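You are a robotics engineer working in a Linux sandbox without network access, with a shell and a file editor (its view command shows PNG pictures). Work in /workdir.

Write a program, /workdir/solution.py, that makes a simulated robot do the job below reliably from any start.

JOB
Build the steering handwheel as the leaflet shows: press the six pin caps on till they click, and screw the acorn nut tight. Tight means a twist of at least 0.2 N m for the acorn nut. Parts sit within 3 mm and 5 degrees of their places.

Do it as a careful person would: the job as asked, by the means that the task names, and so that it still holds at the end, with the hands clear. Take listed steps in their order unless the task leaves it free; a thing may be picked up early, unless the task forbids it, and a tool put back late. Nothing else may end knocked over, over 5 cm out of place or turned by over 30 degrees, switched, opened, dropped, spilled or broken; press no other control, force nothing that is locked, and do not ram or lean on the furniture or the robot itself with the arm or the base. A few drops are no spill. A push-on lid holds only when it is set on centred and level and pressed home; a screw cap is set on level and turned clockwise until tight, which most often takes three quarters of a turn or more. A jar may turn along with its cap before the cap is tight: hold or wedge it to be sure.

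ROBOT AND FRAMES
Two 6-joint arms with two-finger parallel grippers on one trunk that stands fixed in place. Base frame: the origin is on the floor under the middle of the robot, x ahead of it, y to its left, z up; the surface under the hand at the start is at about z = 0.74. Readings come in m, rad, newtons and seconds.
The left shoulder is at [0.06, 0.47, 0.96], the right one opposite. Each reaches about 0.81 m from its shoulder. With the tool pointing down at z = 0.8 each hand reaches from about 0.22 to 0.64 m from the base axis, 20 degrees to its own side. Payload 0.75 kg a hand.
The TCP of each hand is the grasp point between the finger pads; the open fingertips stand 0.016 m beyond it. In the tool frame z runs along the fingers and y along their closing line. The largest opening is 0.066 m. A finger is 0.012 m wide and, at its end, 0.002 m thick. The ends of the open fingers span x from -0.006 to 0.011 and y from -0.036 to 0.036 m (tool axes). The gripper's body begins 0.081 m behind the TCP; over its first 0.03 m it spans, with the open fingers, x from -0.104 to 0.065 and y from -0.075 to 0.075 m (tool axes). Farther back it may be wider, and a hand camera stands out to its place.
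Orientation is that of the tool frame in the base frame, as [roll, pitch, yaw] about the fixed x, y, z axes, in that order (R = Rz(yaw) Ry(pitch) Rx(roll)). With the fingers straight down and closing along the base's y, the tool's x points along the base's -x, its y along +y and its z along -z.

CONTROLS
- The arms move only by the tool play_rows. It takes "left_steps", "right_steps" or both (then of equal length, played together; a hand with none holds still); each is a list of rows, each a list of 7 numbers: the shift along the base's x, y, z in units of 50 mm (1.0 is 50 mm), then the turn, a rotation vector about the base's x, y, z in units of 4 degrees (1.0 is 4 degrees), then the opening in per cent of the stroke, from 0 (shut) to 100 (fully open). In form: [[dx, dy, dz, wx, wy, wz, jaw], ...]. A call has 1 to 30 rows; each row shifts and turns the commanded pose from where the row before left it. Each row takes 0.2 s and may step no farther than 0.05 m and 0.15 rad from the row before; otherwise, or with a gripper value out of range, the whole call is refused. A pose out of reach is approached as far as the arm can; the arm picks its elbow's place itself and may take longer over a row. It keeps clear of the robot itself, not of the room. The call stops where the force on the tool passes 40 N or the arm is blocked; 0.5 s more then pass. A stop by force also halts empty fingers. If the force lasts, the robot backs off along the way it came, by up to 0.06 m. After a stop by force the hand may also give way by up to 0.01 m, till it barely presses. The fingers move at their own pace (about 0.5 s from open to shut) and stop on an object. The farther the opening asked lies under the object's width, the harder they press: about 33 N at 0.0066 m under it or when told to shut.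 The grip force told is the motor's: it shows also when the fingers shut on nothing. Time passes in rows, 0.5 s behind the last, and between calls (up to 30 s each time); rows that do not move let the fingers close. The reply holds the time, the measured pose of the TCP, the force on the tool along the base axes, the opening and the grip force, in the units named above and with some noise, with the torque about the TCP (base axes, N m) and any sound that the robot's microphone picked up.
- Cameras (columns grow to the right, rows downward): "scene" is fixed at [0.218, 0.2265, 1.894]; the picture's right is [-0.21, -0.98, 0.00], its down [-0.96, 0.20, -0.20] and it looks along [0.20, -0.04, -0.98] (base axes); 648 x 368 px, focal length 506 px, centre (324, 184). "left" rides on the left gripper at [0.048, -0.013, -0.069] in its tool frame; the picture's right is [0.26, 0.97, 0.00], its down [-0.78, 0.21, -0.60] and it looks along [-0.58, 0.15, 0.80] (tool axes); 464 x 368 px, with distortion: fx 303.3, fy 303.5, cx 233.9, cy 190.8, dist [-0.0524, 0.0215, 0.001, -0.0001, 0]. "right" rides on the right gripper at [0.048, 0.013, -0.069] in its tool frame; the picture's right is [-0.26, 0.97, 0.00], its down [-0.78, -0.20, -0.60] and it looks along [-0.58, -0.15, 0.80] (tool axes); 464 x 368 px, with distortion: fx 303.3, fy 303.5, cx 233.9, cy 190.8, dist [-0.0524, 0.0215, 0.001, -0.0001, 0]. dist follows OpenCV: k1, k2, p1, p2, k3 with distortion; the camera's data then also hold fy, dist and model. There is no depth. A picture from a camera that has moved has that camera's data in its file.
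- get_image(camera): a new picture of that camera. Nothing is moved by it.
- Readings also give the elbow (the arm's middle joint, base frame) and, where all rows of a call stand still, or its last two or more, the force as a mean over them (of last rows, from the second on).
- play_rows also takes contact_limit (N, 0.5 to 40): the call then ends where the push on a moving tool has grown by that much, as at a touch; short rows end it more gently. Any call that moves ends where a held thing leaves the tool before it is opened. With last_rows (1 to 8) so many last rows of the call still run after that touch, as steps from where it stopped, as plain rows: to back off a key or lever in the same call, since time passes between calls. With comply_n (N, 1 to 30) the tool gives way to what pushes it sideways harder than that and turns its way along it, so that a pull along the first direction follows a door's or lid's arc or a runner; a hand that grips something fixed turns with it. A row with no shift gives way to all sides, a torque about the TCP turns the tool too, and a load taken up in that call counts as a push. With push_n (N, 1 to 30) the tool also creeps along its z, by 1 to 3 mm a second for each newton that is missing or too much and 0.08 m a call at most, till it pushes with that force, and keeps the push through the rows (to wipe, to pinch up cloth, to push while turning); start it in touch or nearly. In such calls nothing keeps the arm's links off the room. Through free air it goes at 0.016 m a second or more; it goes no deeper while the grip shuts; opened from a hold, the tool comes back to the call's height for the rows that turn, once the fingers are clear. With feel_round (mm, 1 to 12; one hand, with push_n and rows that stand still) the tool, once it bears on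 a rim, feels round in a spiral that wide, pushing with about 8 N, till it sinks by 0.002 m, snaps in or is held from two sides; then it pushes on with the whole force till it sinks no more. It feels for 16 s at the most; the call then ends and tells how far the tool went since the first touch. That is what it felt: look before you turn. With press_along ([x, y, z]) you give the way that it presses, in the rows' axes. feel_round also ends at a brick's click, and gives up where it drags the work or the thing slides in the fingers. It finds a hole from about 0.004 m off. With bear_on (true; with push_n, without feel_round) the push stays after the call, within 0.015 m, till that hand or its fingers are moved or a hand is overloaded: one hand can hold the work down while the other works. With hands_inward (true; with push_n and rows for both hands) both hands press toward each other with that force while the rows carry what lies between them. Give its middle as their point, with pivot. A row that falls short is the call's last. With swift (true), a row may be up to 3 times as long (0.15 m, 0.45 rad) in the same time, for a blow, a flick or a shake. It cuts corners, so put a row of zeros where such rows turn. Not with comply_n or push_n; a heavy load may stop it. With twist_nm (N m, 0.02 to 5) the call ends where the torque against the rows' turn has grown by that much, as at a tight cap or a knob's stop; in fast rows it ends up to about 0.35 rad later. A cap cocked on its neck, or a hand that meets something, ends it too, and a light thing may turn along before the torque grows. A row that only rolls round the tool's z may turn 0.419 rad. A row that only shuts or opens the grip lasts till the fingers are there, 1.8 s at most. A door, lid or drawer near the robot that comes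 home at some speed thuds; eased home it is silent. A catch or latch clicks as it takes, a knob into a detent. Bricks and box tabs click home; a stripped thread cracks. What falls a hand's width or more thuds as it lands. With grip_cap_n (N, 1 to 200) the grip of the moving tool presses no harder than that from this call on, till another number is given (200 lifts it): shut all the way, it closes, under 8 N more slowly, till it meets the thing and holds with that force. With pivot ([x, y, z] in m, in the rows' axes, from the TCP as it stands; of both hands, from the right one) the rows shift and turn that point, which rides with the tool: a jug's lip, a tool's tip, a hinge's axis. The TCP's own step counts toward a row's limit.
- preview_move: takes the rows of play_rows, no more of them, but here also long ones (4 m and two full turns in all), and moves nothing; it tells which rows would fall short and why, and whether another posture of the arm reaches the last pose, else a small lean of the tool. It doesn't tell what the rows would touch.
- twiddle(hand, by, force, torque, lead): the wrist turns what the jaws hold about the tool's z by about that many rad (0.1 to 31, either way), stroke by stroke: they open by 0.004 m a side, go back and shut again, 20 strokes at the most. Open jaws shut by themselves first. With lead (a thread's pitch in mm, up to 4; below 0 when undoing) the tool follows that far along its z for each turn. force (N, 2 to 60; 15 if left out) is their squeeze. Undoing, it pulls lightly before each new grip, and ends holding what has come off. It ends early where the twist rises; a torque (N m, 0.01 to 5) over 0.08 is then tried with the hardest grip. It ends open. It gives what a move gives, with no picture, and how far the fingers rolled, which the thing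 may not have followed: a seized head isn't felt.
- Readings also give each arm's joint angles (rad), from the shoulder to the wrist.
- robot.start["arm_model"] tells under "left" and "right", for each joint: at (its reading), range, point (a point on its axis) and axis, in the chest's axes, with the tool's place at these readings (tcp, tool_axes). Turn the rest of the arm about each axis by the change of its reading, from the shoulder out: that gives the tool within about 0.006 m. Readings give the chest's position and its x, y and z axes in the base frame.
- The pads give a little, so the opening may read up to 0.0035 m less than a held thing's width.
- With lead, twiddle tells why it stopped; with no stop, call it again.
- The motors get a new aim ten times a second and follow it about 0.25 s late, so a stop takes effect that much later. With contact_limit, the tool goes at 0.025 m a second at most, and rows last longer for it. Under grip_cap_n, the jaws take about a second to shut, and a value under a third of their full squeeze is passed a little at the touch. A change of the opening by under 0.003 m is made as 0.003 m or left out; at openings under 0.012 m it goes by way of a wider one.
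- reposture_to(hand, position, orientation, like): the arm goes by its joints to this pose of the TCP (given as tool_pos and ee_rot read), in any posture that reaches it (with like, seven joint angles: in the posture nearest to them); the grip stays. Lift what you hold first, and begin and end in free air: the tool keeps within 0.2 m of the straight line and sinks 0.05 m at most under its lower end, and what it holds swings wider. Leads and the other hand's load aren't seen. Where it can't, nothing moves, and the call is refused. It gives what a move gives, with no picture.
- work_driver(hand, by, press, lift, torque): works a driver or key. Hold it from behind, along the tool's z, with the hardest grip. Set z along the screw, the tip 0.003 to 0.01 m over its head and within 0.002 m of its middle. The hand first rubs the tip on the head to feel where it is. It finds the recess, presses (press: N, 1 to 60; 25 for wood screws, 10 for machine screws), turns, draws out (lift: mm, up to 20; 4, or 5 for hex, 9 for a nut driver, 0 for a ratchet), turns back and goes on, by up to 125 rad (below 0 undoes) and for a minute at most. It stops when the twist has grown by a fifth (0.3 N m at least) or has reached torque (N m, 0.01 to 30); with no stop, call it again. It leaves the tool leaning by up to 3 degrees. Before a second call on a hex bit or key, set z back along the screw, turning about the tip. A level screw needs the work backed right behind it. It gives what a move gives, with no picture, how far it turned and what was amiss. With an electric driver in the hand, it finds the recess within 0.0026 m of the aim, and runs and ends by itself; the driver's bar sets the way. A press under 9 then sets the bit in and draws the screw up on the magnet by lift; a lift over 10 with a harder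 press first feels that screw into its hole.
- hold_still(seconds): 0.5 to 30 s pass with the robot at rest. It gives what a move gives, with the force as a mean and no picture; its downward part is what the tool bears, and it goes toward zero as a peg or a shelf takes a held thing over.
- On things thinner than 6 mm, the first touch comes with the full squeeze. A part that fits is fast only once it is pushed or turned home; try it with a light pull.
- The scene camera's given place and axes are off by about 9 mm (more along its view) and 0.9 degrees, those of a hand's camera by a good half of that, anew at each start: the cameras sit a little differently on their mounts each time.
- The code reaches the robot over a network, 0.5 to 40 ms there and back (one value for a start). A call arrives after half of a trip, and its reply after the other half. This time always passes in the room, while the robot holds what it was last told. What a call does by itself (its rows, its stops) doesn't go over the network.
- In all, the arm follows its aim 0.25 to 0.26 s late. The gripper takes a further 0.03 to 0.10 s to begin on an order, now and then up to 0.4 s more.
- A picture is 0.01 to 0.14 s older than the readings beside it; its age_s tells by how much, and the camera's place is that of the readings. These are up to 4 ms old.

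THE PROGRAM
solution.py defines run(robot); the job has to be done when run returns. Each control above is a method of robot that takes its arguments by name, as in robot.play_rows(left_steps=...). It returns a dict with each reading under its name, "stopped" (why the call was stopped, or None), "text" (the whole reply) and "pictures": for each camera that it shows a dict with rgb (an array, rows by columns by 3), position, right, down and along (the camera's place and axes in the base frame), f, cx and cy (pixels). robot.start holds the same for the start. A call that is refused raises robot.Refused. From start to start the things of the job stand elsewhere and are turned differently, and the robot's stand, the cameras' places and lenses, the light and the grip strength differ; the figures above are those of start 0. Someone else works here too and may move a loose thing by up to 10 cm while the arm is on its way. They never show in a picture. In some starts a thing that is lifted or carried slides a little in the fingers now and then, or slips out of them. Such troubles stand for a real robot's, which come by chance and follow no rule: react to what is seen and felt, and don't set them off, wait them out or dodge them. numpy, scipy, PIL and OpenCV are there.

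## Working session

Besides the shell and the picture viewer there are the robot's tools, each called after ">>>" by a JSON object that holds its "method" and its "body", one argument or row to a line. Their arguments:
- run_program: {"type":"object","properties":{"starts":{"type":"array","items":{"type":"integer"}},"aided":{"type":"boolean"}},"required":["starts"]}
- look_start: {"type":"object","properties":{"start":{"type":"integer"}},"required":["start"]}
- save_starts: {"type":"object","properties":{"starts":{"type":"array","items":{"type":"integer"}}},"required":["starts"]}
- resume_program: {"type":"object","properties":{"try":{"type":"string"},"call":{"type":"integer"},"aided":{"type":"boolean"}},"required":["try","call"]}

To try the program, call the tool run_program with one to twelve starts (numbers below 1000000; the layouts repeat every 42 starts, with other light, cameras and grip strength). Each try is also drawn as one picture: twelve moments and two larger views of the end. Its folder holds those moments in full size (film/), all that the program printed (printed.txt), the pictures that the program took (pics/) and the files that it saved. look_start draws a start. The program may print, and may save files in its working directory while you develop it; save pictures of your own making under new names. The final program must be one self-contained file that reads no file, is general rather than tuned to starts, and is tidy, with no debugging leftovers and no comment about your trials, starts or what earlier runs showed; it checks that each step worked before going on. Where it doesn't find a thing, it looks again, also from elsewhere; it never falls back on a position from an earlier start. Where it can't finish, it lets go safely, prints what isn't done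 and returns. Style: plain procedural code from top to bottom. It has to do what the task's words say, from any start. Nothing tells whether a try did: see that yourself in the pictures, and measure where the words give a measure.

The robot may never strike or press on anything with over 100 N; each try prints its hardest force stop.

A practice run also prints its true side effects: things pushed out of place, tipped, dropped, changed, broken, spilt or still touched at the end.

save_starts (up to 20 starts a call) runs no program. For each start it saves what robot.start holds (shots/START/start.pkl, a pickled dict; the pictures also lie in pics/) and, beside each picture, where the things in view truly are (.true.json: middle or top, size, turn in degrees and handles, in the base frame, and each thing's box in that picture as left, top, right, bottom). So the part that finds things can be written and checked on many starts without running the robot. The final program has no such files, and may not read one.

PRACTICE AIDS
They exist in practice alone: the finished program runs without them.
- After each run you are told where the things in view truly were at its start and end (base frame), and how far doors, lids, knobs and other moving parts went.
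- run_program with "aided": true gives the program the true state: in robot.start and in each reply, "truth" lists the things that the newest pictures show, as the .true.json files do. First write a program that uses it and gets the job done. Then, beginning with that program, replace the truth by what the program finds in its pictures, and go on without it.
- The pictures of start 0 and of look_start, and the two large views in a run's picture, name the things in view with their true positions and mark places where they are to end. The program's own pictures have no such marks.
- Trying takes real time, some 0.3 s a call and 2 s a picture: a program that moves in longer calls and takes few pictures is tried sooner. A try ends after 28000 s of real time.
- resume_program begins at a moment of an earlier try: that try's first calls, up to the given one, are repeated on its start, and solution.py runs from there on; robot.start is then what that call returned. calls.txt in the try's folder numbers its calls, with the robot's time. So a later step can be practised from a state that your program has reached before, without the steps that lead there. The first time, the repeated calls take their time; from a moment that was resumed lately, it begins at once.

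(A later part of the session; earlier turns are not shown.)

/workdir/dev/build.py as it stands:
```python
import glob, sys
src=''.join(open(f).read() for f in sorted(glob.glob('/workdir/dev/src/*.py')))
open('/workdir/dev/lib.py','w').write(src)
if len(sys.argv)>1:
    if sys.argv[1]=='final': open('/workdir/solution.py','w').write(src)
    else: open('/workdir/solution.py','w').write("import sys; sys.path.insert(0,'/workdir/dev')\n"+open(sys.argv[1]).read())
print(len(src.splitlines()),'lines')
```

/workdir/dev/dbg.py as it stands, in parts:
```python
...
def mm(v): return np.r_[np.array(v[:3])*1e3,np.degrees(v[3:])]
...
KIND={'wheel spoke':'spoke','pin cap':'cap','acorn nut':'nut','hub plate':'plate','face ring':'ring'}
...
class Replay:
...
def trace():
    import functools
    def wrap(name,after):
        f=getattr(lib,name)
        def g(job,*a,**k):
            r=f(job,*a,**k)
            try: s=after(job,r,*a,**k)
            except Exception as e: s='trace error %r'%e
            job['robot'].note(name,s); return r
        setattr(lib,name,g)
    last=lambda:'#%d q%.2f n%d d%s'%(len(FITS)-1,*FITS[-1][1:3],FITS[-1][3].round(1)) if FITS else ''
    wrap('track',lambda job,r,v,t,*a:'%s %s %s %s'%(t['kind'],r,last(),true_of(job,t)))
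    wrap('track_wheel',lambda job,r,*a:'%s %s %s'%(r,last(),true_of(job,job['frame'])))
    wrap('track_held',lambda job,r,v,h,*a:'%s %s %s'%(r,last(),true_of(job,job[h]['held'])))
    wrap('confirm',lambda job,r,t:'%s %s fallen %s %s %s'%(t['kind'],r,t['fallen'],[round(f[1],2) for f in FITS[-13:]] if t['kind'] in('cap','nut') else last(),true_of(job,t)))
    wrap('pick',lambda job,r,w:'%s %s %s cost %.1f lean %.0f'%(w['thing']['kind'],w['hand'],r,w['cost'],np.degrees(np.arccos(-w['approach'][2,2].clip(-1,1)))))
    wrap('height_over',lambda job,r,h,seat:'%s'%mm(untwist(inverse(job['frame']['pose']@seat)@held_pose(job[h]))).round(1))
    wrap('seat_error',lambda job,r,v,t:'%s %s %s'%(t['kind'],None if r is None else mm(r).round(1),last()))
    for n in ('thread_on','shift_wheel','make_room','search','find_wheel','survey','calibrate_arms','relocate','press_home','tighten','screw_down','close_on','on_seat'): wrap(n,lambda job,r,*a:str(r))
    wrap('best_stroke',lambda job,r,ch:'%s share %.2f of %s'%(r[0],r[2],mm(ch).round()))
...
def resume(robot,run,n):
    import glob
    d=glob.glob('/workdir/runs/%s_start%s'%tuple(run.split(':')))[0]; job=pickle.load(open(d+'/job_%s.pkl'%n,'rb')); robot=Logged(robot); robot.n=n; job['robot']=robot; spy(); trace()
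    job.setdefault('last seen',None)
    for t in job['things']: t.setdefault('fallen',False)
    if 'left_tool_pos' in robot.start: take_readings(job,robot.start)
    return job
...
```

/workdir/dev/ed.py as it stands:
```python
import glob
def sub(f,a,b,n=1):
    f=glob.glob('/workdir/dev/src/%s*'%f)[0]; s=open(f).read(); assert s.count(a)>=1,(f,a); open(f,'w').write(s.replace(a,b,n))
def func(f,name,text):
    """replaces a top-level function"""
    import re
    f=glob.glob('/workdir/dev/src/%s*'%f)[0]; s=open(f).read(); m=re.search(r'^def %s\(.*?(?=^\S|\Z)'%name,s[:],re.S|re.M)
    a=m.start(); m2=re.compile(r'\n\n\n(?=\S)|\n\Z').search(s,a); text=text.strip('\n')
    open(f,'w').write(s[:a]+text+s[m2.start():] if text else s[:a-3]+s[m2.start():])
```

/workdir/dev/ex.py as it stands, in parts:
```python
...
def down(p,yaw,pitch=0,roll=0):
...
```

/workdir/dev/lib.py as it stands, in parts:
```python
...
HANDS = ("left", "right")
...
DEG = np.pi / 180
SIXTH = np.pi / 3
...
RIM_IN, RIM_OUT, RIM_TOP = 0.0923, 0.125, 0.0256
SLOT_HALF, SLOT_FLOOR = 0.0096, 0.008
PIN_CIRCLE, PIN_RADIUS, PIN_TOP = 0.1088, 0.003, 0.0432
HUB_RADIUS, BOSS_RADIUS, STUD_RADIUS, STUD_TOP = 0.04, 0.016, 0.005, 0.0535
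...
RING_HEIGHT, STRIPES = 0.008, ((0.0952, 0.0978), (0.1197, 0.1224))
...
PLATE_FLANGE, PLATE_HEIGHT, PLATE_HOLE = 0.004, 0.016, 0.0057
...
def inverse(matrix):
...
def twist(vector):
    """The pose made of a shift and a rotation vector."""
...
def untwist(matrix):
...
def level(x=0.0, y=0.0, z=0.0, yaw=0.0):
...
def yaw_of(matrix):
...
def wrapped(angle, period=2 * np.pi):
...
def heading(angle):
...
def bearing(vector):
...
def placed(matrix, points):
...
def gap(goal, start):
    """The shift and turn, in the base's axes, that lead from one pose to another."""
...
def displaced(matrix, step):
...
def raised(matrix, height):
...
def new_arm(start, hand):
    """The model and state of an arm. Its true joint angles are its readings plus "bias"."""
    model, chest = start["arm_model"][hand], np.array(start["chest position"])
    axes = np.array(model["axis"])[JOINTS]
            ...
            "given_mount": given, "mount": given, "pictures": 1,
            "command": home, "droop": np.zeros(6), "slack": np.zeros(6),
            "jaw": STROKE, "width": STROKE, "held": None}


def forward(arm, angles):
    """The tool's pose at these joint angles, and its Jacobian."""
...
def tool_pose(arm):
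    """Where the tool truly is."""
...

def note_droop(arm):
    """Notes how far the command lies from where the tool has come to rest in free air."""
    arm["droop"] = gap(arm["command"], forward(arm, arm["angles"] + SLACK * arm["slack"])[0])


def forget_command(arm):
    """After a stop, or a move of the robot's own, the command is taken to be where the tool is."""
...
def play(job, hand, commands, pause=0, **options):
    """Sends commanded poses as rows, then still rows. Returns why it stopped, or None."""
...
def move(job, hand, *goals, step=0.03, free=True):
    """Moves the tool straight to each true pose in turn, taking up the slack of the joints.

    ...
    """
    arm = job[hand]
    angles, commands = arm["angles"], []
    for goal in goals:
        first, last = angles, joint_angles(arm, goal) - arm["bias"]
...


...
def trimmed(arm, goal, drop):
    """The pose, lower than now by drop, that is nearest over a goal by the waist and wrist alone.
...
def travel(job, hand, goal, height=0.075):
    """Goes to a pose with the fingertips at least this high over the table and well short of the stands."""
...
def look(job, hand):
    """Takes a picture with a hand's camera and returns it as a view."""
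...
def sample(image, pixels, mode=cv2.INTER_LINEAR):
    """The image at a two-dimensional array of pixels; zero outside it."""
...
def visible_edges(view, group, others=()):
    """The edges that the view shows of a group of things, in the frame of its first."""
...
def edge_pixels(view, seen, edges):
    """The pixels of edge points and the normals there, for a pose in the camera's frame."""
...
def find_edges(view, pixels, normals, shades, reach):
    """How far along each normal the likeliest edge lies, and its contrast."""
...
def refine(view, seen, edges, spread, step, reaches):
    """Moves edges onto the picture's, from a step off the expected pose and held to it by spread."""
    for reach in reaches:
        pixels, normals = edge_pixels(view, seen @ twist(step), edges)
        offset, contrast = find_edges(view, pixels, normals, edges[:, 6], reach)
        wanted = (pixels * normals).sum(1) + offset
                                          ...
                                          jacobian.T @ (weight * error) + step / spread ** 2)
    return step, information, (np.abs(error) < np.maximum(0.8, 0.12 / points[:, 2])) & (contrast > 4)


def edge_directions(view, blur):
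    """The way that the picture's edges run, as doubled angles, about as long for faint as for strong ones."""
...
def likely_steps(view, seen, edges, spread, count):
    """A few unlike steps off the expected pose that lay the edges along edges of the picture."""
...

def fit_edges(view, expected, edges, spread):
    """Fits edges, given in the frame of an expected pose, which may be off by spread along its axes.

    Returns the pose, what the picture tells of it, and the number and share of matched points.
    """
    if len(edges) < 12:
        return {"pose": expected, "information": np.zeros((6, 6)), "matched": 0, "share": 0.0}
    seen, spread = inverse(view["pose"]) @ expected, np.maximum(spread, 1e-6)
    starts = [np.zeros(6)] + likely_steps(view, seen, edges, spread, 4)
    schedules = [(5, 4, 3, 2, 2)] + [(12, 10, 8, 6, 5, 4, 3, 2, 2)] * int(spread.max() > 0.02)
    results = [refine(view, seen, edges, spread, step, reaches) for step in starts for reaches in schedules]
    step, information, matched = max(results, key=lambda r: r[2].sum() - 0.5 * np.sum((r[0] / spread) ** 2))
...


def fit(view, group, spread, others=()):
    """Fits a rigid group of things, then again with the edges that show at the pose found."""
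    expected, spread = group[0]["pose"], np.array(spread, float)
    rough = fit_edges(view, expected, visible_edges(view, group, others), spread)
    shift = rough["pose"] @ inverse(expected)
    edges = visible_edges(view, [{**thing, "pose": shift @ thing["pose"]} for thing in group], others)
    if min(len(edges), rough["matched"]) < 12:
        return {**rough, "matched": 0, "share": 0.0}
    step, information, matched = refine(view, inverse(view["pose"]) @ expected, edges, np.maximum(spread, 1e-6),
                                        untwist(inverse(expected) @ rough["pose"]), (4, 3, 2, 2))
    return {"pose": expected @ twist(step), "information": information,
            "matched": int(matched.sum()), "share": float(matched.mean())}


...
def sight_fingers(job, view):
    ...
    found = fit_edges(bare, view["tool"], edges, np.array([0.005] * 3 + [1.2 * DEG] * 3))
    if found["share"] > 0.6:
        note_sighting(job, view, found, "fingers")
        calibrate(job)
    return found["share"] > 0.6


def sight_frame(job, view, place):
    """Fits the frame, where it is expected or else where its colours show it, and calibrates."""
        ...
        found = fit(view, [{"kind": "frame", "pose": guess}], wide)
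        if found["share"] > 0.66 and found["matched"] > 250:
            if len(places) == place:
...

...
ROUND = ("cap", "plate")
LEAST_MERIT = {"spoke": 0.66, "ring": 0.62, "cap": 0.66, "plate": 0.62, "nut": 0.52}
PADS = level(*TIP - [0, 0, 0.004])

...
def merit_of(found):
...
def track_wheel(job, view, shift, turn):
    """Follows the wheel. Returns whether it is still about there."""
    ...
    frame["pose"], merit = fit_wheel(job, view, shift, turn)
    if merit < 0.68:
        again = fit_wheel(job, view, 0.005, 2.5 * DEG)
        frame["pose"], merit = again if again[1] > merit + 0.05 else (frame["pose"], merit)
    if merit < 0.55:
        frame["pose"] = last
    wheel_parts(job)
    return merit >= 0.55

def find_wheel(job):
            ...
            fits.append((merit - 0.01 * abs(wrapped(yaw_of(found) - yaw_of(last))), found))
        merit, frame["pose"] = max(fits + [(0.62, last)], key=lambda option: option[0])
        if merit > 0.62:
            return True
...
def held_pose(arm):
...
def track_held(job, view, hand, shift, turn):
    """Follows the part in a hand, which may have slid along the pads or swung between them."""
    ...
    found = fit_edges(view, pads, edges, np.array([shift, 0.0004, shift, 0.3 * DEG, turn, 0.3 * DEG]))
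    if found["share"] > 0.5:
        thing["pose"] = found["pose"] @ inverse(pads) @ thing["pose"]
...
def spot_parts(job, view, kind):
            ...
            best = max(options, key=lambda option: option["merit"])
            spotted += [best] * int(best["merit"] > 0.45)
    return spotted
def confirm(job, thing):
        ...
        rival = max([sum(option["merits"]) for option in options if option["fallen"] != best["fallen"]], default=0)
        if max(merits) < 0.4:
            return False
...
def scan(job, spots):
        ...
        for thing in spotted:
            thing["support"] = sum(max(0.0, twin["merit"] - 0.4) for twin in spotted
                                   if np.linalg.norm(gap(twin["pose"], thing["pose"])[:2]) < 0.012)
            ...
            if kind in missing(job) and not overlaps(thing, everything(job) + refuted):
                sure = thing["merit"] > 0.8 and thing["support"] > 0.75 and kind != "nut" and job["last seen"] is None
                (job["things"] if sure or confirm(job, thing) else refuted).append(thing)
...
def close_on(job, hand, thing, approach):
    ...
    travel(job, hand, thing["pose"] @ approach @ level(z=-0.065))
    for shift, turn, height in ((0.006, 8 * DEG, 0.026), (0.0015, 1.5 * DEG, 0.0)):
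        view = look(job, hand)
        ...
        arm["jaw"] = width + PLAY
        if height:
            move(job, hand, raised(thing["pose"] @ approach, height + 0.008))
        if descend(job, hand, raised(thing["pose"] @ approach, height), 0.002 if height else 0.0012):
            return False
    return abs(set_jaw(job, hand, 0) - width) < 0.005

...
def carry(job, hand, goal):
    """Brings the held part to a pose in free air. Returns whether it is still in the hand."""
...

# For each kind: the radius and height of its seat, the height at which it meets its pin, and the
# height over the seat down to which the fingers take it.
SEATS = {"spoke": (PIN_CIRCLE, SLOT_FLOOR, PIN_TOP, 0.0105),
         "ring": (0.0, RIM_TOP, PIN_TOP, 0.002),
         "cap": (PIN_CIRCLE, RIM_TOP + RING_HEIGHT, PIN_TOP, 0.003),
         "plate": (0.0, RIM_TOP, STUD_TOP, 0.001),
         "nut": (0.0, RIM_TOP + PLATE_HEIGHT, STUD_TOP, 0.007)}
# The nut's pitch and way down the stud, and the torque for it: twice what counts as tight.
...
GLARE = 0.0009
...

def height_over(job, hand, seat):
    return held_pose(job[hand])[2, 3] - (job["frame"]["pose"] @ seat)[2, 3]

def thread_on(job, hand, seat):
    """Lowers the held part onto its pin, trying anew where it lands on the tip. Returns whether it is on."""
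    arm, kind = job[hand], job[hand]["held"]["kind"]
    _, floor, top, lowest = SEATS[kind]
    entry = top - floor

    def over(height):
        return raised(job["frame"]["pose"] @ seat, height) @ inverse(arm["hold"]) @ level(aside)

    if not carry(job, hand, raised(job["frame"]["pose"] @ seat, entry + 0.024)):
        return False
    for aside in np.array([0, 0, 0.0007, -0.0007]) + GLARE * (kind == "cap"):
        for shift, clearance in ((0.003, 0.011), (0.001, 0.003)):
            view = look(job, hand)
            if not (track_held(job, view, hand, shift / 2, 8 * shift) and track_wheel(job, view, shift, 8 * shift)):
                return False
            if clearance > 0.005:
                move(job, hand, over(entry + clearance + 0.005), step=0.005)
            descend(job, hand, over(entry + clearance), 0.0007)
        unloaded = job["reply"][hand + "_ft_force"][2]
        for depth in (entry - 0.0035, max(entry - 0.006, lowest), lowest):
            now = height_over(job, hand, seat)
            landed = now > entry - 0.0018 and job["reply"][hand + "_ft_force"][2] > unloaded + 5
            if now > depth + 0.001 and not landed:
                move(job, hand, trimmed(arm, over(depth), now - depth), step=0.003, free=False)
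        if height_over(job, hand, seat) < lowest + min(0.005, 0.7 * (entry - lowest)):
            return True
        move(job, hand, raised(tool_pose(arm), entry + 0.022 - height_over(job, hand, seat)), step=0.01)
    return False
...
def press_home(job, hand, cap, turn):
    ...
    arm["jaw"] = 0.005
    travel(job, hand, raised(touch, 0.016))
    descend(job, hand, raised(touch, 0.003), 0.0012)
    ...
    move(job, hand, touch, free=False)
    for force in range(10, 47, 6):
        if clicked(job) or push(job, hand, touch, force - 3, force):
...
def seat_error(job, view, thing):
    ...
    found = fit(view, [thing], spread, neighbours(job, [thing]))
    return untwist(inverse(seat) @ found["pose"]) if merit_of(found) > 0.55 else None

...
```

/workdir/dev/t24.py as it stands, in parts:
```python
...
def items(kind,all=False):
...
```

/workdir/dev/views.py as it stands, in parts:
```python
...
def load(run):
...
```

```bash
cd /workdir/dev
cat > t58.py <<'E'
from dbg import *
for s in (46,47,49,51):
    M,A=pickle.load(open('/tmp/moves_029_%d.pkl'%s,'rb')); R={}
    for x in M:
        if x['who'][0]=='descend': R.setdefault((x['held'] or '-')[0],[]).append(x['F'][2])
    print(s,{k:np.percentile(v,[0,50,98,100]).round().astype(int).tolist() for k,v in R.items()})
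E
python t58.py; cat > t59.py <<'E'
"""per-point errors and contrasts of right and wrong fits"""
from dbg import *
def points(view,group,others,P):
    sh=P@inverse(group[0]['pose']); e=visible_edges(view,[{**t,'pose':sh@t['pose']} for t in group],others)
    if len(e)<12: return None
    seen=inverse(view['pose'])@P; px,nm=edge_pixels(view,seen,e); z=placed(seen,e[:,:3])[:,2]
    off,con=find_edges(view,px,nm,e[:,6],2); off3,con3=find_edges(view,px,nm,e[:,6],3)
    d=heading(2*bearing(nm.T)); dirs=sample(edge_directions(view,1.0),px[None])[0]
    return np.c_[off,con,z,e[:,6],off3,con3,(dirs.T*d).sum(0),np.linalg.norm(dirs,axis=1)]
rng=np.random.default_rng(0)
for s in sys.argv[1:]:
    out=[]
    for i,x in enumerate(pickle.load(open('/tmp/fits_029_%s.pkl'%s,'rb'))):
        if x['who'][0]=='seat_error': continue
        v=dict(x['view']); v['image']=v['image'].astype(np.float32); g=x['group']; kind=g[0]['kind']; P=x['r']['pose']
        c=placed(P,np.array([-.0077*(kind=='spoke'),0,0]))[:2]; tr=[t for t in x['truth'] if KIND.get(t['name'],t['name'].split()[-1])==kind]
        t=min(tr,key=lambda t:np.linalg.norm(t['centre'][:2]-c)) if tr else None
        right=t is not None and np.linalg.norm(t['centre'][:2]-c)<.017 and (kind in('cap','plate','nut') or abs(wrapped(t['yaw']-np.degrees(yaw_of(P)),360 if kind=='spoke' else 60))<3) and t['tilt']<5
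        out.append((s,x['n'],kind,x['who'][1],'right' if right else 'real wrong',points(v,g,x['others'],P)))
        if right and (kind!='frame' or i%2):
            a=rng.uniform(0,7); r=rng.uniform(.008,.05); sh=level(*P[:2,3]+r*heading(a))@level(yaw=rng.normal()*.2)@level(*-P[:2,3])
            g2=[{**t,'pose':sh@t['pose']} for t in g]; f=fit(v,g2,x['spread'],x['others']); d=untwist(inverse(P)@f['pose'])
            if np.hypot(*d[:2])>.003 or kind in('frame','ring','spoke') and abs(wrapped(d[5],SIXTH))>.04: out.append((s,x['n'],kind,x['who'][1],'wrong',points(v,g2,x['others'],f['pose'])))
    pickle.dump(out,open('/tmp/pts_%s.pkl'%s,'wb'))
E
export OMP_NUM_THREADS=1 OPENBLAS_NUM_THREADS=1; time (python t59.py 46 47 48 & python t59.py 49 50 51; wait)
cat > t60.py <<'E'
from dbg import *
D=[x for s in range(46,52) for x in pickle.load(open('/tmp/pts_%d.pkl'%s,'rb')) if x[5] is not None]
def base(p,t=.12,c=4,lo=.8): return (np.abs(p[:,0])<np.maximum(lo,t/p[:,2]))&(p[:,1]>c)
def cos(p): return p[:,6]/(p[:,7]+1e-6)
defs={'now':lambda p:base(p).mean(),
 'c2':lambda p:base(p,c=2).mean(),
 'wide':lambda p:base(p,.2,4,1.1).mean(),
 'wide+dir':lambda p:(base(p,.2,2,1.1)&(cos(p)>.7)).mean(),
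 'wider+dir':lambda p:((np.abs(p[:,4])<np.maximum(1.5,.25/p[:,2]))&(p[:,5]>2)&(cos(p)>.8)).mean(),
 'dir':lambda p:((cos(p)>.85)&(p[:,7]>.15)).mean(),
}
for kind in ('frame','ring','spoke','plate','cap','nut'):
    print(kind,[sum(x[2]==kind and x[4]==l for x in D) for l in('right','wrong','real wrong')])
    for name,f in defs.items():
        R,W=([f(x[5])*min(1,len(x[5])/(70 if kind=='frame' else 35)) for x in D if x[2]==kind and x[4]==l] for l in('right','wrong'))
        print('  %-10s right'%name,np.percentile(R,[0,3,10,50]),'wrong',np.percentile(W,[50,90,97,100]))
E
python t60.py
```

```text
46 {'-': [0, 1, 2, 8], 'p': [-2, -2, 0, 0], 'c': [-1, 0, 2, 2], 'n': [-1, 0, 1, 1], 's': [-1, 0, 1, 2], 'r': [-2, -1, 0, 0]}
47 {'-': [0, 1, 2, 12], 'p': [-2, -2, 0, 0], 'c': [0, 0, 2, 2], 'n': [-1, 0, 1, 1], 's': [-1, 0, 2, 2], 'r': [-1, -1, 0, 0]}
49 {'-': [-1, 1, 2, 11], 'p': [-3, -1, 0, 0], 'c': [-1, 0, 2, 2], 'n': [-1, 0, 1, 1], 's': [-1, 0, 2, 3], 'r': [-2, -1, 0, 0]}
51 {'-': [-1, 1, 2, 11], 'p': [-3, -2, -1, 0], 'c': [-1, 1, 2, 2], 'n': [-1, 0, 1, 1], 's': [-1, 1, 2, 3], 'r': [-2, -1, 0, 0]}
frame [772, 332, 8]
  now        right [0.54 0.59 0.62 0.68] wrong [0.16 0.25 0.35 0.48]
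  c2         right [0.56 0.61 0.64 0.7 ] wrong [0.26 0.34 0.41 0.54]
  wide       right [0.7  0.72 0.75 0.83] wrong [0.22 0.33 0.44 0.6 ]
  wide+dir   right [0.6  0.64 0.66 0.73] wrong [0.15 0.27 0.37 0.53]
  wider+dir  right [0.61 0.64 0.66 0.73] wrong [0.16 0.28 0.4  0.51]
  dir        right [0.64 0.68 0.72 0.77] wrong [0.26 0.44 0.52 0.62]
ring [28, 25, 0]
  now        right [0.5  0.52 0.55 0.73] wrong [0.15 0.36 0.59 0.64]
  c2         right [0.53 0.54 0.57 0.73] wrong [0.22 0.44 0.63 0.68]
  wide       right [0.59 0.6  0.61 0.84] wrong [0.19 0.47 0.66 0.71]
  wide+dir   right [0.63 0.64 0.65 0.84] wrong [0.18 0.49 0.69 0.72]
  wider+dir  right [0.7  0.7  0.71 0.88] wrong [0.2  0.51 0.7  0.74]
  dir        right [0.99 0.99 0.99 0.99] wrong [0.41 0.7  0.81 0.83]
spoke [91, 76, 1]
  now        right [0.79 0.82 0.85 0.9 ] wrong [0.19 0.34 0.43 0.48]
  c2         right [0.8  0.82 0.85 0.91] wrong [0.3  0.43 0.48 0.52]
  wide       right [0.83 0.88 0.93 0.97] wrong [0.26 0.42 0.52 0.55]
  wide+dir   right [0.68 0.79 0.85 0.9 ] wrong [0.26 0.36 0.47 0.48]
  wider+dir  right [0.65 0.78 0.83 0.89] wrong [0.26 0.38 0.47 0.51]
  dir        right [0.74 0.81 0.85 0.89] wrong [0.34 0.47 0.55 0.65]
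plate [28, 22, 0]
  now        right [0.69 0.72 0.73 0.81] wrong [0.11 0.17 0.19 0.21]
  c2         right [0.72 0.72 0.74 0.82] wrong [0.2  0.32 0.34 0.35]
  wide       right [0.86 0.88 0.89 0.95] wrong [0.14 0.22 0.23 0.26]
  wide+dir   right [0.78 0.78 0.8  0.85] wrong [0.11 0.23 0.25 0.27]
  wider+dir  right [0.75 0.75 0.77 0.82] wrong [0.1  0.21 0.27 0.28]
  dir        right [0.72 0.73 0.74 0.8 ] wrong [0.21 0.29 0.33 0.36]
cap [114, 90, 10]
  now        right [0.69 0.74 0.78 0.85] wrong [0.   0.24 0.45 0.74]
  c2         right [0.69 0.74 0.78 0.85] wrong [0.09 0.38 0.5  0.79]
  wide       right [0.81 0.84 0.87 0.94] wrong [0.   0.31 0.55 0.88]
  wide+dir   right [0.76 0.81 0.86 0.93] wrong [0.05 0.24 0.32 0.79]
  wider+dir  right [0.75 0.83 0.88 0.94] wrong [0.04 0.23 0.3  0.75]
  dir        right [0.82 0.87 0.91 0.96] wrong [0.17 0.26 0.35 0.74]
nut [52, 45, 0]
  now        right [0.48 0.51 0.58 0.7 ] wrong [0.11 0.24 0.35 0.37]
  c2         right [0.54 0.59 0.63 0.76] wrong [0.2  0.39 0.45 0.46]
  wide       right [0.52 0.61 0.65 0.76] wrong [0.13 0.36 0.44 0.47]
  wide+dir   right [0.41 0.43 0.47 0.58] wrong [0.11 0.27 0.33 0.41]
  wider+dir  right [0.38 0.4  0.43 0.53] wrong [0.1  0.26 0.34 0.39]
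  dir        right [0.42 0.43 0.47 0.53] wrong [0.2  0.33 0.41 0.44]
real	2m24.555s
user	3m54.483s
sys	0m9.108s
```

```bash
cd /workdir/dev; cp lib.py old/lib_029.py; cat > t61.py <<'E'
"""strict and lenient merit of every detection fit in the first part of a run"""
from dbg import *
def collect(run):
    d='/workdir/runs/%s_start%s'%tuple(run.split(':')); robot=Replay(d); out=[]; f0=lib.fit; T={}
    def ff(view,group,spread,others=()):
        r=f0(view,group,spread,others); who=[sys._getframe(k).f_code.co_name for k in (1,2)]; P=r['pose']; kind=group[0]['kind']
        if robot.n>260 or who[1]=='track' : raise EOFError
        e=visible_edges(view,[{**group[0],'pose':P}],others)
        if len(e)<12: return r
        seen=inverse(view['pose'])@P; px,nm=edge_pixels(view,seen,e); z=placed(seen,e[:,:3])[:,2]; off,con=find_edges(view,px,nm,e[:,6],2)
        miss=np.where(con>4,np.abs(off)/np.maximum(.8,.12/z),9)[e[:,6]==0]
        out.append([run,who[0] if who[0]=='sight_frame' else who[1],kind,group[0].get('fallen',False),P,merit_of(r),(miss<1.5).mean()*min(1,(miss<1.5).sum()/25),len(miss)]); return r
    def hook(n):
        for t in robot.truth or []: T.setdefault((t['name'],round(t['centre'][0],2),round(t['centre'][1],2)),t)
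    lib.fit=ff; robot.hook=hook
    try: lib.run(robot)
    except (EOFError,AssertionError): pass
    lib.fit=f0
    for x in out:
        kind,P=x[2],x[4]; c=placed(P,np.array([-.0077*(kind=='spoke'),0,0]))[:2]
        x[4]=not x[3] and any(KIND.get(t['name'],t['name'].split()[-1])==kind and np.linalg.norm(t['centre'][:2]-c)<(.05 if kind=='frame' else .02) and (kind in('cap','plate','nut','frame') or abs(wrapped(t['yaw']-np.degrees(yaw_of(P)),360 if kind=='spoke' else 60))<3) for t in T.values())
    pickle.dump(out,open('/tmp/det_%s.pkl'%run[4:],'wb'))
for run in sys.argv[1:]: collect(run)
E
export OMP_NUM_THREADS=1 OPENBLAS_NUM_THREADS=1; time (python t61.py 029:46 029:47 029:48 & python t61.py 029:49 029:50 029:51; wait) 2>&1 | grep real; cat > t62.py <<'E'
from dbg import *
D=[x for s in range(46,52) for x in pickle.load(open('/tmp/det_%d.pkl'%s,'rb'))]
for who in('sight_frame','spot_parts','confirm'):
  for kind in ('frame','ring','spoke','plate','cap','nut'):
    R,W=(np.array([x[5:7] for x in D if x[1]==who and x[2]==kind and x[4]==l]).reshape(-1,2) for l in(True,False))
    p=lambda A,q:' | '.join(' '.join('%.2f'%v for v in np.percentile(A[:,k],q)) for k in(0,1)) if len(A) else '-'
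    if len(R)+len(W): print(who[:7],kind,len(R),len(W),'right',p(R,[0,10,50]),' wrong',p(W,[50,90,100]))
E
python t62.py
```

```text
sight_f frame 75 0 right 0.65 0.69 0.80 | 0.77 0.83 0.90  wrong -
spot_pa ring 23 30 right 0.42 0.47 0.66 | 0.79 0.82 0.86  wrong 0.45 0.62 0.68 | 0.49 0.59 0.62
spot_pa spoke 162 715 right 0.30 0.64 0.85 | 0.35 0.79 0.93  wrong 0.34 0.52 0.72 | 0.43 0.62 0.82
spot_pa plate 30 5 right 0.14 0.68 0.80 | 0.30 0.81 0.93  wrong 0.09 0.18 0.24 | 0.11 0.22 0.29
spot_pa cap 153 190 right 0.31 0.64 0.80 | 0.35 0.76 0.86  wrong 0.34 0.65 0.82 | 0.44 0.76 1.00
spot_pa nut 31 662 right 0.00 0.44 0.62 | 0.10 0.59 0.75  wrong 0.24 0.39 0.67 | 0.31 0.47 0.79
confirm ring 15 0 right 0.50 0.53 0.58 | 0.74 0.82 0.85  wrong -
confirm spoke 4 4 right 0.79 0.80 0.83 | 0.85 0.85 0.88  wrong 0.74 0.82 0.86 | 0.81 0.89 0.90
confirm cap 3 75 right 0.74 0.75 0.80 | 0.86 0.87 0.89  wrong 0.39 0.52 0.63 | 0.49 0.63 0.71
confirm nut 6 72 right 0.62 0.65 0.75 | 0.72 0.75 0.81  wrong 0.41 0.48 0.59 | 0.51 0.60 0.64
real	5m29.597s
user	8m46.608s
sys	0m2.019s
```

```bash
cd /workdir; cat > /tmp/e.py <<'E'
import sys; sys.path.insert(0,'/workdir/dev')
from ed import *
# ---- merit
sub('40','''    """Moves edges onto the picture's, from a step off the expected pose and held to it by spread."""''',
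'''    """Moves edges onto the picture's, from a step off the expected pose and held to it by spread.

    Returns the step, what the picture tells of it, and how far each point misses, with 1 for a near miss.
    """''')
sub('40','''    return step, information, (np.abs(error) < np.maximum(0.8, 0.12 / points[:, 2])) & (contrast > 4)
''','''    return step, information, np.where(contrast > 4, np.abs(error) / np.maximum(0.8, 0.12 / points[:, 2]), np.inf)


def outcome(expected, edges, step=np.zeros(6), information=np.zeros((6, 6)), misses=np.inf):
    """A fitted pose, with the number and share of matched points. Stripes are too often dull to count."""
    matched = np.broadcast_to(misses < 1.5, len(edges))[edges[:, 6] == 0]
    return {"pose": expected @ twist(step), "information": information,
            "matched": int(matched.sum()), "share": matched.sum() / max(len(matched), 1)}
''')
func('40','fit_edges','''
def fit_edges(view, expected, edges, spread):
    """Fits edges, given in the frame of an expected pose, which may be off by spread along its axes."""
    if len(edges) < 12:
        return outcome(expected, edges)
    seen, spread = inverse(view["pose"]) @ expected, np.maximum(spread, 1e-6)
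    starts = [np.zeros(6)] + likely_steps(view, seen, edges, spread, 4)
    schedules = [(5, 4, 3, 2, 2)] + [(12, 10, 8, 6, 5, 4, 3, 2, 2)] * int(spread.max() > 0.02)
    results = [refine(view, seen, edges, spread, step, reaches) for step in starts for reaches in schedules]
    return outcome(expected, edges, *max(results, key=lambda r: np.sum(r[2] < 1) - np.sum((r[0] / spread) ** 2) / 2))
''')
func('40','fit','''
def fit(view, group, spread, others=()):
    """Fits a rigid group of things, then again with the edges that show at the pose found."""
    expected, spread = group[0]["pose"], np.maximum(spread, 1e-6)
    rough = fit_edges(view, expected, visible_edges(view, group, others), spread)
    shift, step = rough["pose"] @ inverse(expected), untwist(inverse(expected) @ rough["pose"])
    edges = visible_edges(view, [{**thing, "pose": shift @ thing["pose"]} for thing in group], others)
    if min(len(edges), rough["matched"]) < 12:
        return outcome(expected, edges, step)
    return outcome(expected, edges, *refine(view, inverse(view["pose"]) @ expected, edges, spread, step, (4, 3, 2, 2)))
''')
sub('55','found["share"] > 0.6:','found["share"] > 0.66:'); sub('55','return found["share"] > 0.6','return found["share"] > 0.66')
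sub('55','found["share"] > 0.66 and found["matched"] > 250','found["share"] > 0.74 and found["matched"] > 250')
sub('57','''LEAST_MERIT = {"spoke": 0.66, "ring": 0.62, "cap": 0.66, "plate": 0.62, "nut": 0.52}
''','''# The share of its outline that has to match for a part to be followed, and to be taken as newly found.
FOLLOWED = {"spoke": 0.7, "ring": 0.68, "cap": 0.68, "plate": 0.62, "nut": 0.5}
FOUND = {"spoke": 0.74, "ring": 0.7, "cap": 0.75, "plate": 0.68, "nut": 0.63}
''')
sub('57','LEAST_MERIT','FOLLOWED',9)
sub('57','if merit < 0.68:','if merit < 0.76:'); sub('57','merit < 0.55','merit < 0.6'); sub('57','merit >= 0.55','merit >= 0.6')
sub('57','(0.62, last)','(0.7, last)'); sub('57','merit > 0.62:','merit > 0.7:'); sub('57','found["share"] > 0.5','found["share"] > 0.56',2)
sub('60','best["merit"] > 0.45','best["merit"] > 0.52'); sub('60','max(merits) < 0.4:','max(merits) < 0.47:'); sub('60','LEAST_MERIT','FOUND')
sub('60','twin["merit"] - 0.4)','twin["merit"] - 0.47)'); sub('60','thing["merit"] > 0.8 and','thing["merit"] > 0.86 and')
sub('80','merit_of(found) > 0.55','merit_of(found) > 0.6')
# ---- descent
func('20','trimmed','')
func('20','note_droop','''
def note_droop(arm):
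    """Notes how far the command lies from where the tool has come to rest in free air."""
    droop, most = gap(arm["command"], forward(arm, arm["angles"] + SLACK * arm["slack"])[0]), [0.03] * 3 + [0.1] * 3
    arm["droop"] = np.clip(droop, np.negative(most), most)
''')
func('20','descend','''
def descend(job, hand, goal, stride=0.003, force=5.0):
    """Comes down to a pose step by step till it is there or meets something. Returns how far short it stays.

    The joints' friction lets small errors be taken out only on the way. Steps that turn the tool
    are less exact, so only a marked error of its yaw is corrected.
    """
    arm, unloaded = job[hand], np.inf
    for _ in range(16):
        error = gap(goal, tool_pose(arm))
        if error[2] > -0.001:
            break
        drop, turn = min(-error[2], max(stride, -error[2] / 2)), error[5] * (abs(error[5]) > 0.3 * DEG)
        stopped = play(job, hand, [displaced(arm["command"], np.r_[0.7 * error[:2], -drop, 0, 0, turn])])
        load = job["reply"][hand + "_ft_force"][2]
        unloaded = min(unloaded, load, 3.0 + arm["unloaded"])
        if stopped or load > unloaded + force:
            break
    return gap(tool_pose(arm), goal)[2]
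''')
E
python /tmp/e.py; grep -n "descend\|trimmed" dev/src/*.py | grep -v "def "
```

```text
dev/src/70_handling.py:92:        if descend(job, hand, raised(thing["pose"] @ approach, height), 0.002 if height else 0.0012):
dev/src/70_handling.py:138:        descend(job, hand, raised(goal, 0.008) @ inverse(arm["hold"]), 0.003)
dev/src/70_handling.py:139:        move(job, hand, trimmed(arm, goal @ inverse(arm["hold"]), held_pose(arm)[2, 3] - goal[2, 3]), step=0.003, free=False)
dev/src/80_fitting.py:72:            descend(job, hand, over(entry + clearance), 0.0007)
dev/src/80_fitting.py:78:                move(job, hand, trimmed(arm, over(depth), now - depth), step=0.003, free=False)
dev/src/80_fitting.py:98:    descend(job, hand, raised(touch, 0.003), 0.0012)
dev/src/80_fitting.py:99:    touch = trimmed(arm, touch, gap(tool_pose(arm), touch)[2])
```

```bash
cd /workdir; cat > /tmp/e.py <<'E'
import sys; sys.path.insert(0,'/workdir/dev')
from ed import *
func('20','descend','''
def descend(job, hand, goal, stride=0.003, force=5.0):
    """Comes down to a pose step by step till it is there or meets a force. Returns how far short it stays.

    The joints' friction lets small errors be taken out only on the way. Steps that turn the tool
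    are less exact, so only a marked error of its yaw is corrected.
    """
    arm = job[hand]
    for _ in range(16):
        error = gap(goal, tool_pose(arm))
        if error[2] > -0.001:
            break
        drop, turn = min(-error[2], max(stride, -error[2] / 2)), error[5] * (abs(error[5]) > 0.3 * DEG)
        stopped = play(job, hand, [displaced(arm["command"], np.r_[0.7 * error[:2], -drop, 0, 0, turn])])
        load = job["reply"][hand + "_ft_force"][2]
        arm["unloaded"] = min(arm["unloaded"], load)
        if stopped or load > arm["unloaded"] + force:
            break
        if load < arm["unloaded"] + 3:
            note_droop(arm)
    return gap(tool_pose(arm), goal)[2]
''')
sub('20','''    angles, commands = arm["angles"], []
''','''    angles, commands, arm["unloaded"] = arm["angles"], [], np.inf
''')
sub('20','''"command": home, "droop": np.zeros(6), "slack": np.zeros(6),''','''"command": home, "droop": np.zeros(6), "slack": np.zeros(6), "unloaded": np.inf,''')
sub('70','''        if height:
            move(job, hand, raised(thing["pose"] @ approach, height + 0.008))
        if descend(job, hand, raised(thing["pose"] @ approach, height), 0.002 if height else 0.0012):
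            return False
''','''        if height and move(job, hand, raised(thing["pose"] @ approach, height)):
            return False
    move(job, hand, raised(thing["pose"] @ approach, 0.018), step=0.01)
    if descend(job, hand, thing["pose"] @ approach) > 0.003:
        return False
''')
sub('70','''(0.0015, 1.5 * DEG, 0.0)):''','''(0.0015, 1.5 * DEG, None)):''')
sub('70','''(0.006, 8 * DEG, 0.026)''','''(0.006, 8 * DEG, 0.028)''')
sub('70','''        descend(job, hand, raised(goal, 0.008) @ inverse(arm["hold"]), 0.003)
        move(job, hand, trimmed(arm, goal @ inverse(arm["hold"]), held_pose(arm)[2, 3] - goal[2, 3]), step=0.003, free=False)
''','''        descend(job, hand, goal @ inverse(arm["hold"]), 0.004, 4.0)
''')
sub('80','''# For each kind: the radius and height of its seat, the height at which it meets its pin, and the
# height over the seat down to which the fingers take it.
SEATS = {"spoke": (PIN_CIRCLE, SLOT_FLOOR, PIN_TOP, 0.0105),
         "ring": (0.0, RIM_TOP, PIN_TOP, 0.002),
         "cap": (PIN_CIRCLE, RIM_TOP + RING_HEIGHT, PIN_TOP, 0.003),
         "plate": (0.0, RIM_TOP, STUD_TOP, 0.001),
         "nut": (0.0, RIM_TOP + PLATE_HEIGHT, STUD_TOP, 0.007)}''','''# For each kind: the radius and height of its seat, the height at which it meets its pin, the
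# height over the seat down to which the fingers take it, and by how much they may fall short of that.
SEATS = {"spoke": (PIN_CIRCLE, SLOT_FLOOR, PIN_TOP, 0.0105, 0.004),
         "ring": (0.0, RIM_TOP, PIN_TOP, 0.002, 0.005),
         "cap": (PIN_CIRCLE, RIM_TOP + RING_HEIGHT, PIN_TOP, 0.003, 0.0034),
         "plate": (0.0, RIM_TOP, STUD_TOP, 0.001, 0.005),
         "nut": (0.0, RIM_TOP + PLATE_HEIGHT, STUD_TOP, 0.007, 0.0034)}''')
func('80','height_over','')
func('80','thread_on','''
def thread_on(job, hand, seat):
    """Lowers the held part onto its pin, trying anew where it lands on the tip. Returns whether it is on."""
    arm, kind = job[hand], job[hand]["held"]["kind"]
    _, floor, top, lowest, leeway = SEATS[kind]
    entry = top - floor

    def over(height):
        return raised(job["frame"]["pose"] @ seat, height) @ inverse(arm["hold"]) @ level(aside)

    if not carry(job, hand, raised(job["frame"]["pose"] @ seat, entry + 0.028)):
        return False
    for aside in np.array([0, 0, 0.0007, -0.0007]) + GLARE * (kind == "cap"):
        for shift, clearance in ((0.003, 0.012), (0.001, 0.002)):
            view = look(job, hand)
            if not (track_held(job, view, hand, shift / 2, 8 * shift) and track_wheel(job, view, shift, 8 * shift)):
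                return False
            if clearance > 0.005:
                move(job, hand, over(entry + 0.02), step=0.005)
            descend(job, hand, over(entry + clearance))
        if descend(job, hand, over(entry - 0.004), 0.002, 4.0) < 0.0022 or kind in ("cap", "nut"):
            for height in np.arange(lowest, entry - 0.004, 0.009)[::-1] if kind != "cap" or 0 else [lowest]:
                descend(job, hand, over(height), 0.005, 12.0)
        if gap(tool_pose(arm), over(lowest))[2] < leeway:
            return True
        move(job, hand, raised(tool_pose(arm), gap(over(entry + 0.028), tool_pose(arm))[2]), step=0.01)
    return False
''')
sub('80','''        if descend(job, hand, over(entry - 0.004), 0.002, 4.0) < 0.0022 or kind in ("cap", "nut"):
            for height in np.arange(lowest, entry - 0.004, 0.009)[::-1] if kind != "cap" or 0 else [lowest]:
                descend(job, hand, over(height), 0.005, 12.0)
''','''        if descend(job, hand, over(entry - 0.004), 0.002, 4.0) < 0.0022:
            descend(job, hand, over(lowest), 0.003, 5.0 if kind in ("cap", "nut") else 12.0)
''')
sub('80','''    descend(job, hand, raised(touch, 0.003), 0.0012)
    touch = trimmed(arm, touch, gap(tool_pose(arm), touch)[2])
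    move(job, hand, touch, free=False)
''','''    descend(job, hand, raised(touch, 0.001), 0.003, 3.0)
    touch = tool_pose(arm)
''')
sub('80','travel(job, hand, raised(touch, 0.016))','travel(job, hand, raised(touch, 0.02))')
sub('80','range(10, 47, 6)','range(12, 49, 6)')
E
python /tmp/e.py; python - <<'E'
s=open('/workdir/dev/dbg.py').read()
a=s.index("    wrap('height_over'"); b=s.index('\n',a)+1
s=s[:a]+"""    wrap('descend',lambda job,r,h,g,*a:'%s F%.0f'%(mm(gap(tool_pose(job[h]),g))[[0,1,2,5]].round(1),job['reply'][h+'_ft_force'][2]))\n"""+s[b:]
s=s.replace("    job.setdefault('last seen',None)\n","    job.setdefault('last seen',None); [job[h].setdefault('unloaded',np.inf) for h in HANDS]\n")
open('/workdir/dev/dbg.py','w').write(s)
E
python dev/build.py; python -m pyflakes dev/lib.py 2>&1 | head; python dev/show.py 029:50 395 409 | cut -c1-120; python dev/show.py 029:50 576 584 | cut -c1-120;  python dev/show.py 029:50 1125 1150 q| cut -c1-150
```

```text
1883 lines
python3.13: No module named pyflakes
395 532s r close_on>descend p[466 -185 797] F[0 -1 0] w46.9
396 532s r close_on>descend p[465 -187 794] F[0 -2 1] w46.9
 track_wheel True #165 q0.84 n151 d[-0.2 0.6 -0.2 0 0.1 -0.2] e [-1 -4 1] yaw -1
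398 534s r close_on>descend p[465 -185 775] F[0 -1 0] w46.9
399 535s r close_on>descend p[465 -185 773] F[0 0 0] w46.9
400 536s r close_on>descend p[465 -186 770] F[0 1 0] w46.9
401 537s r close_on>set_jaw p[464 -185 770] F[1 -1 6] w32.5
 close_on True
402 543s r shift_wheel>drag_wheel p[297 -79 767] F[-2 -2 -1] w40.1
403 544s r shift_wheel>drag_wheel p[297 -79 767] F[-2 0 -1] w38.6
404 545s r shift_wheel>let_go>set_jaw p[297 -80 767] F[-1 -1 0] w52.4
405 547s r shift_wheel>let_go p[296 -77 831] F[0 0 -2] w52.4
406 548s r shift_wheel>set_jaw p[296 -76 833] F[1 2 -1] w65.5
 track_wheel False #167 q0.35 n77 d[-0.1 0 0.2 0 0 3.8] e [-6 20 1] yaw 15
408 549s r find_wheel>look_at>travel p[296 -77 843] F[0 0 -2] w65.5
409 555s r find_wheel>look_at>travel p[358 -140 982] F[-1 0 -2] w65.5
576 746s r close_on>set_jaw p[296 -71 767] F[0 -1 4] w32.5
 close_on True
577 751s r shift_wheel>drag_wheel p[428 -199 766] F[-1 -2 1] w40.3
578 752s r shift_wheel>drag_wheel p[428 -199 766] F[-1 0 0] w39.3
579 753s r shift_wheel>let_go>set_jaw p[427 -198 766] F[0 0 0] w53.4
580 755s r shift_wheel>let_go p[424 -194 830] F[0 0 -2] w53.4
581 756s r shift_wheel>set_jaw p[424 -194 832] F[0 0 -2] w65.9
 track_wheel False #208 q0.25 n105 d[5.4 -4.8 0.3 0 0 -6. ] e [26 -6 0] yaw -19
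583 757s r find_wheel>look_at>travel p[424 -194 843] F[1 0 -1] w65.9
584 762s r find_wheel>look_at>travel p[361 -141 980] F[-3 -1 -1] w65.9
 close_on True
 tighten False
 track_wheel True #340 q0.65 n791 d[0 0 0 0 -0.2 0 ] e [-1 -4 0] yaw -0
```

```bash
cd /workdir; wc -l dev/src/*.py; cat dev/build.py; cat dev/full.py
```

```text
   42 dev/src/00_head.py
   82 dev/src/10_geometry.py
  207 dev/src/20_arm.py
  220 dev/src/30_shapes.py
  179 dev/src/40_vision.py
   84 dev/src/50_colour.py
   73 dev/src/52_room.py
  149 dev/src/55_calibration.py
  128 dev/src/57_tracking.py
  168 dev/src/60_survey.py
  144 dev/src/70_handling.py
  161 dev/src/75_wheel.py
  191 dev/src/80_fitting.py
   55 dev/src/90_run.py
 1883 total
import glob, sys
src=''.join(open(f).read() for f in sorted(glob.glob('/workdir/dev/src/*.py')))
open('/workdir/dev/lib.py','w').write(src)
if len(sys.argv)>1:
    if sys.argv[1]=='final': open('/workdir/solution.py','w').write(src)
    else: open('/workdir/solution.py','w').write("import sys; sys.path.insert(0,'/workdir/dev')\n"+open(sys.argv[1]).read())
print(len(src.splitlines()),'lines')
from dbg import *
import traceback
def run(robot):
    import shutil; shutil.copy(lib.__file__,'lib_used.py'); robot=Logged(robot); spy(); trace(); f=lib.fit_part; p=lib.prepare; box={}
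    def fit_part(job,kind,slots):
        save(job,'job_%d.pkl'%robot.n); robot.note('MARK',robot.n,kind,list(slots)); r=f(job,kind,slots); robot.note('fit_part',kind,r); box['s']=box.get('s','')+(kind[0] if r else kind[0].upper()+'!'); return r
    def prepare(job): box['job']=job; return p(job)
    lib.fit_part=fit_part; lib.prepare=prepare
    try: lib.run(robot)
    except Exception: print(traceback.format_exc()[-600:])
    print(box.get('s')); save(box['job'],'job_end.pkl')
    if robot.truth: pickle.dump(robot.get_image(camera='scene')['truth'],open('end.pkl','wb'))
```

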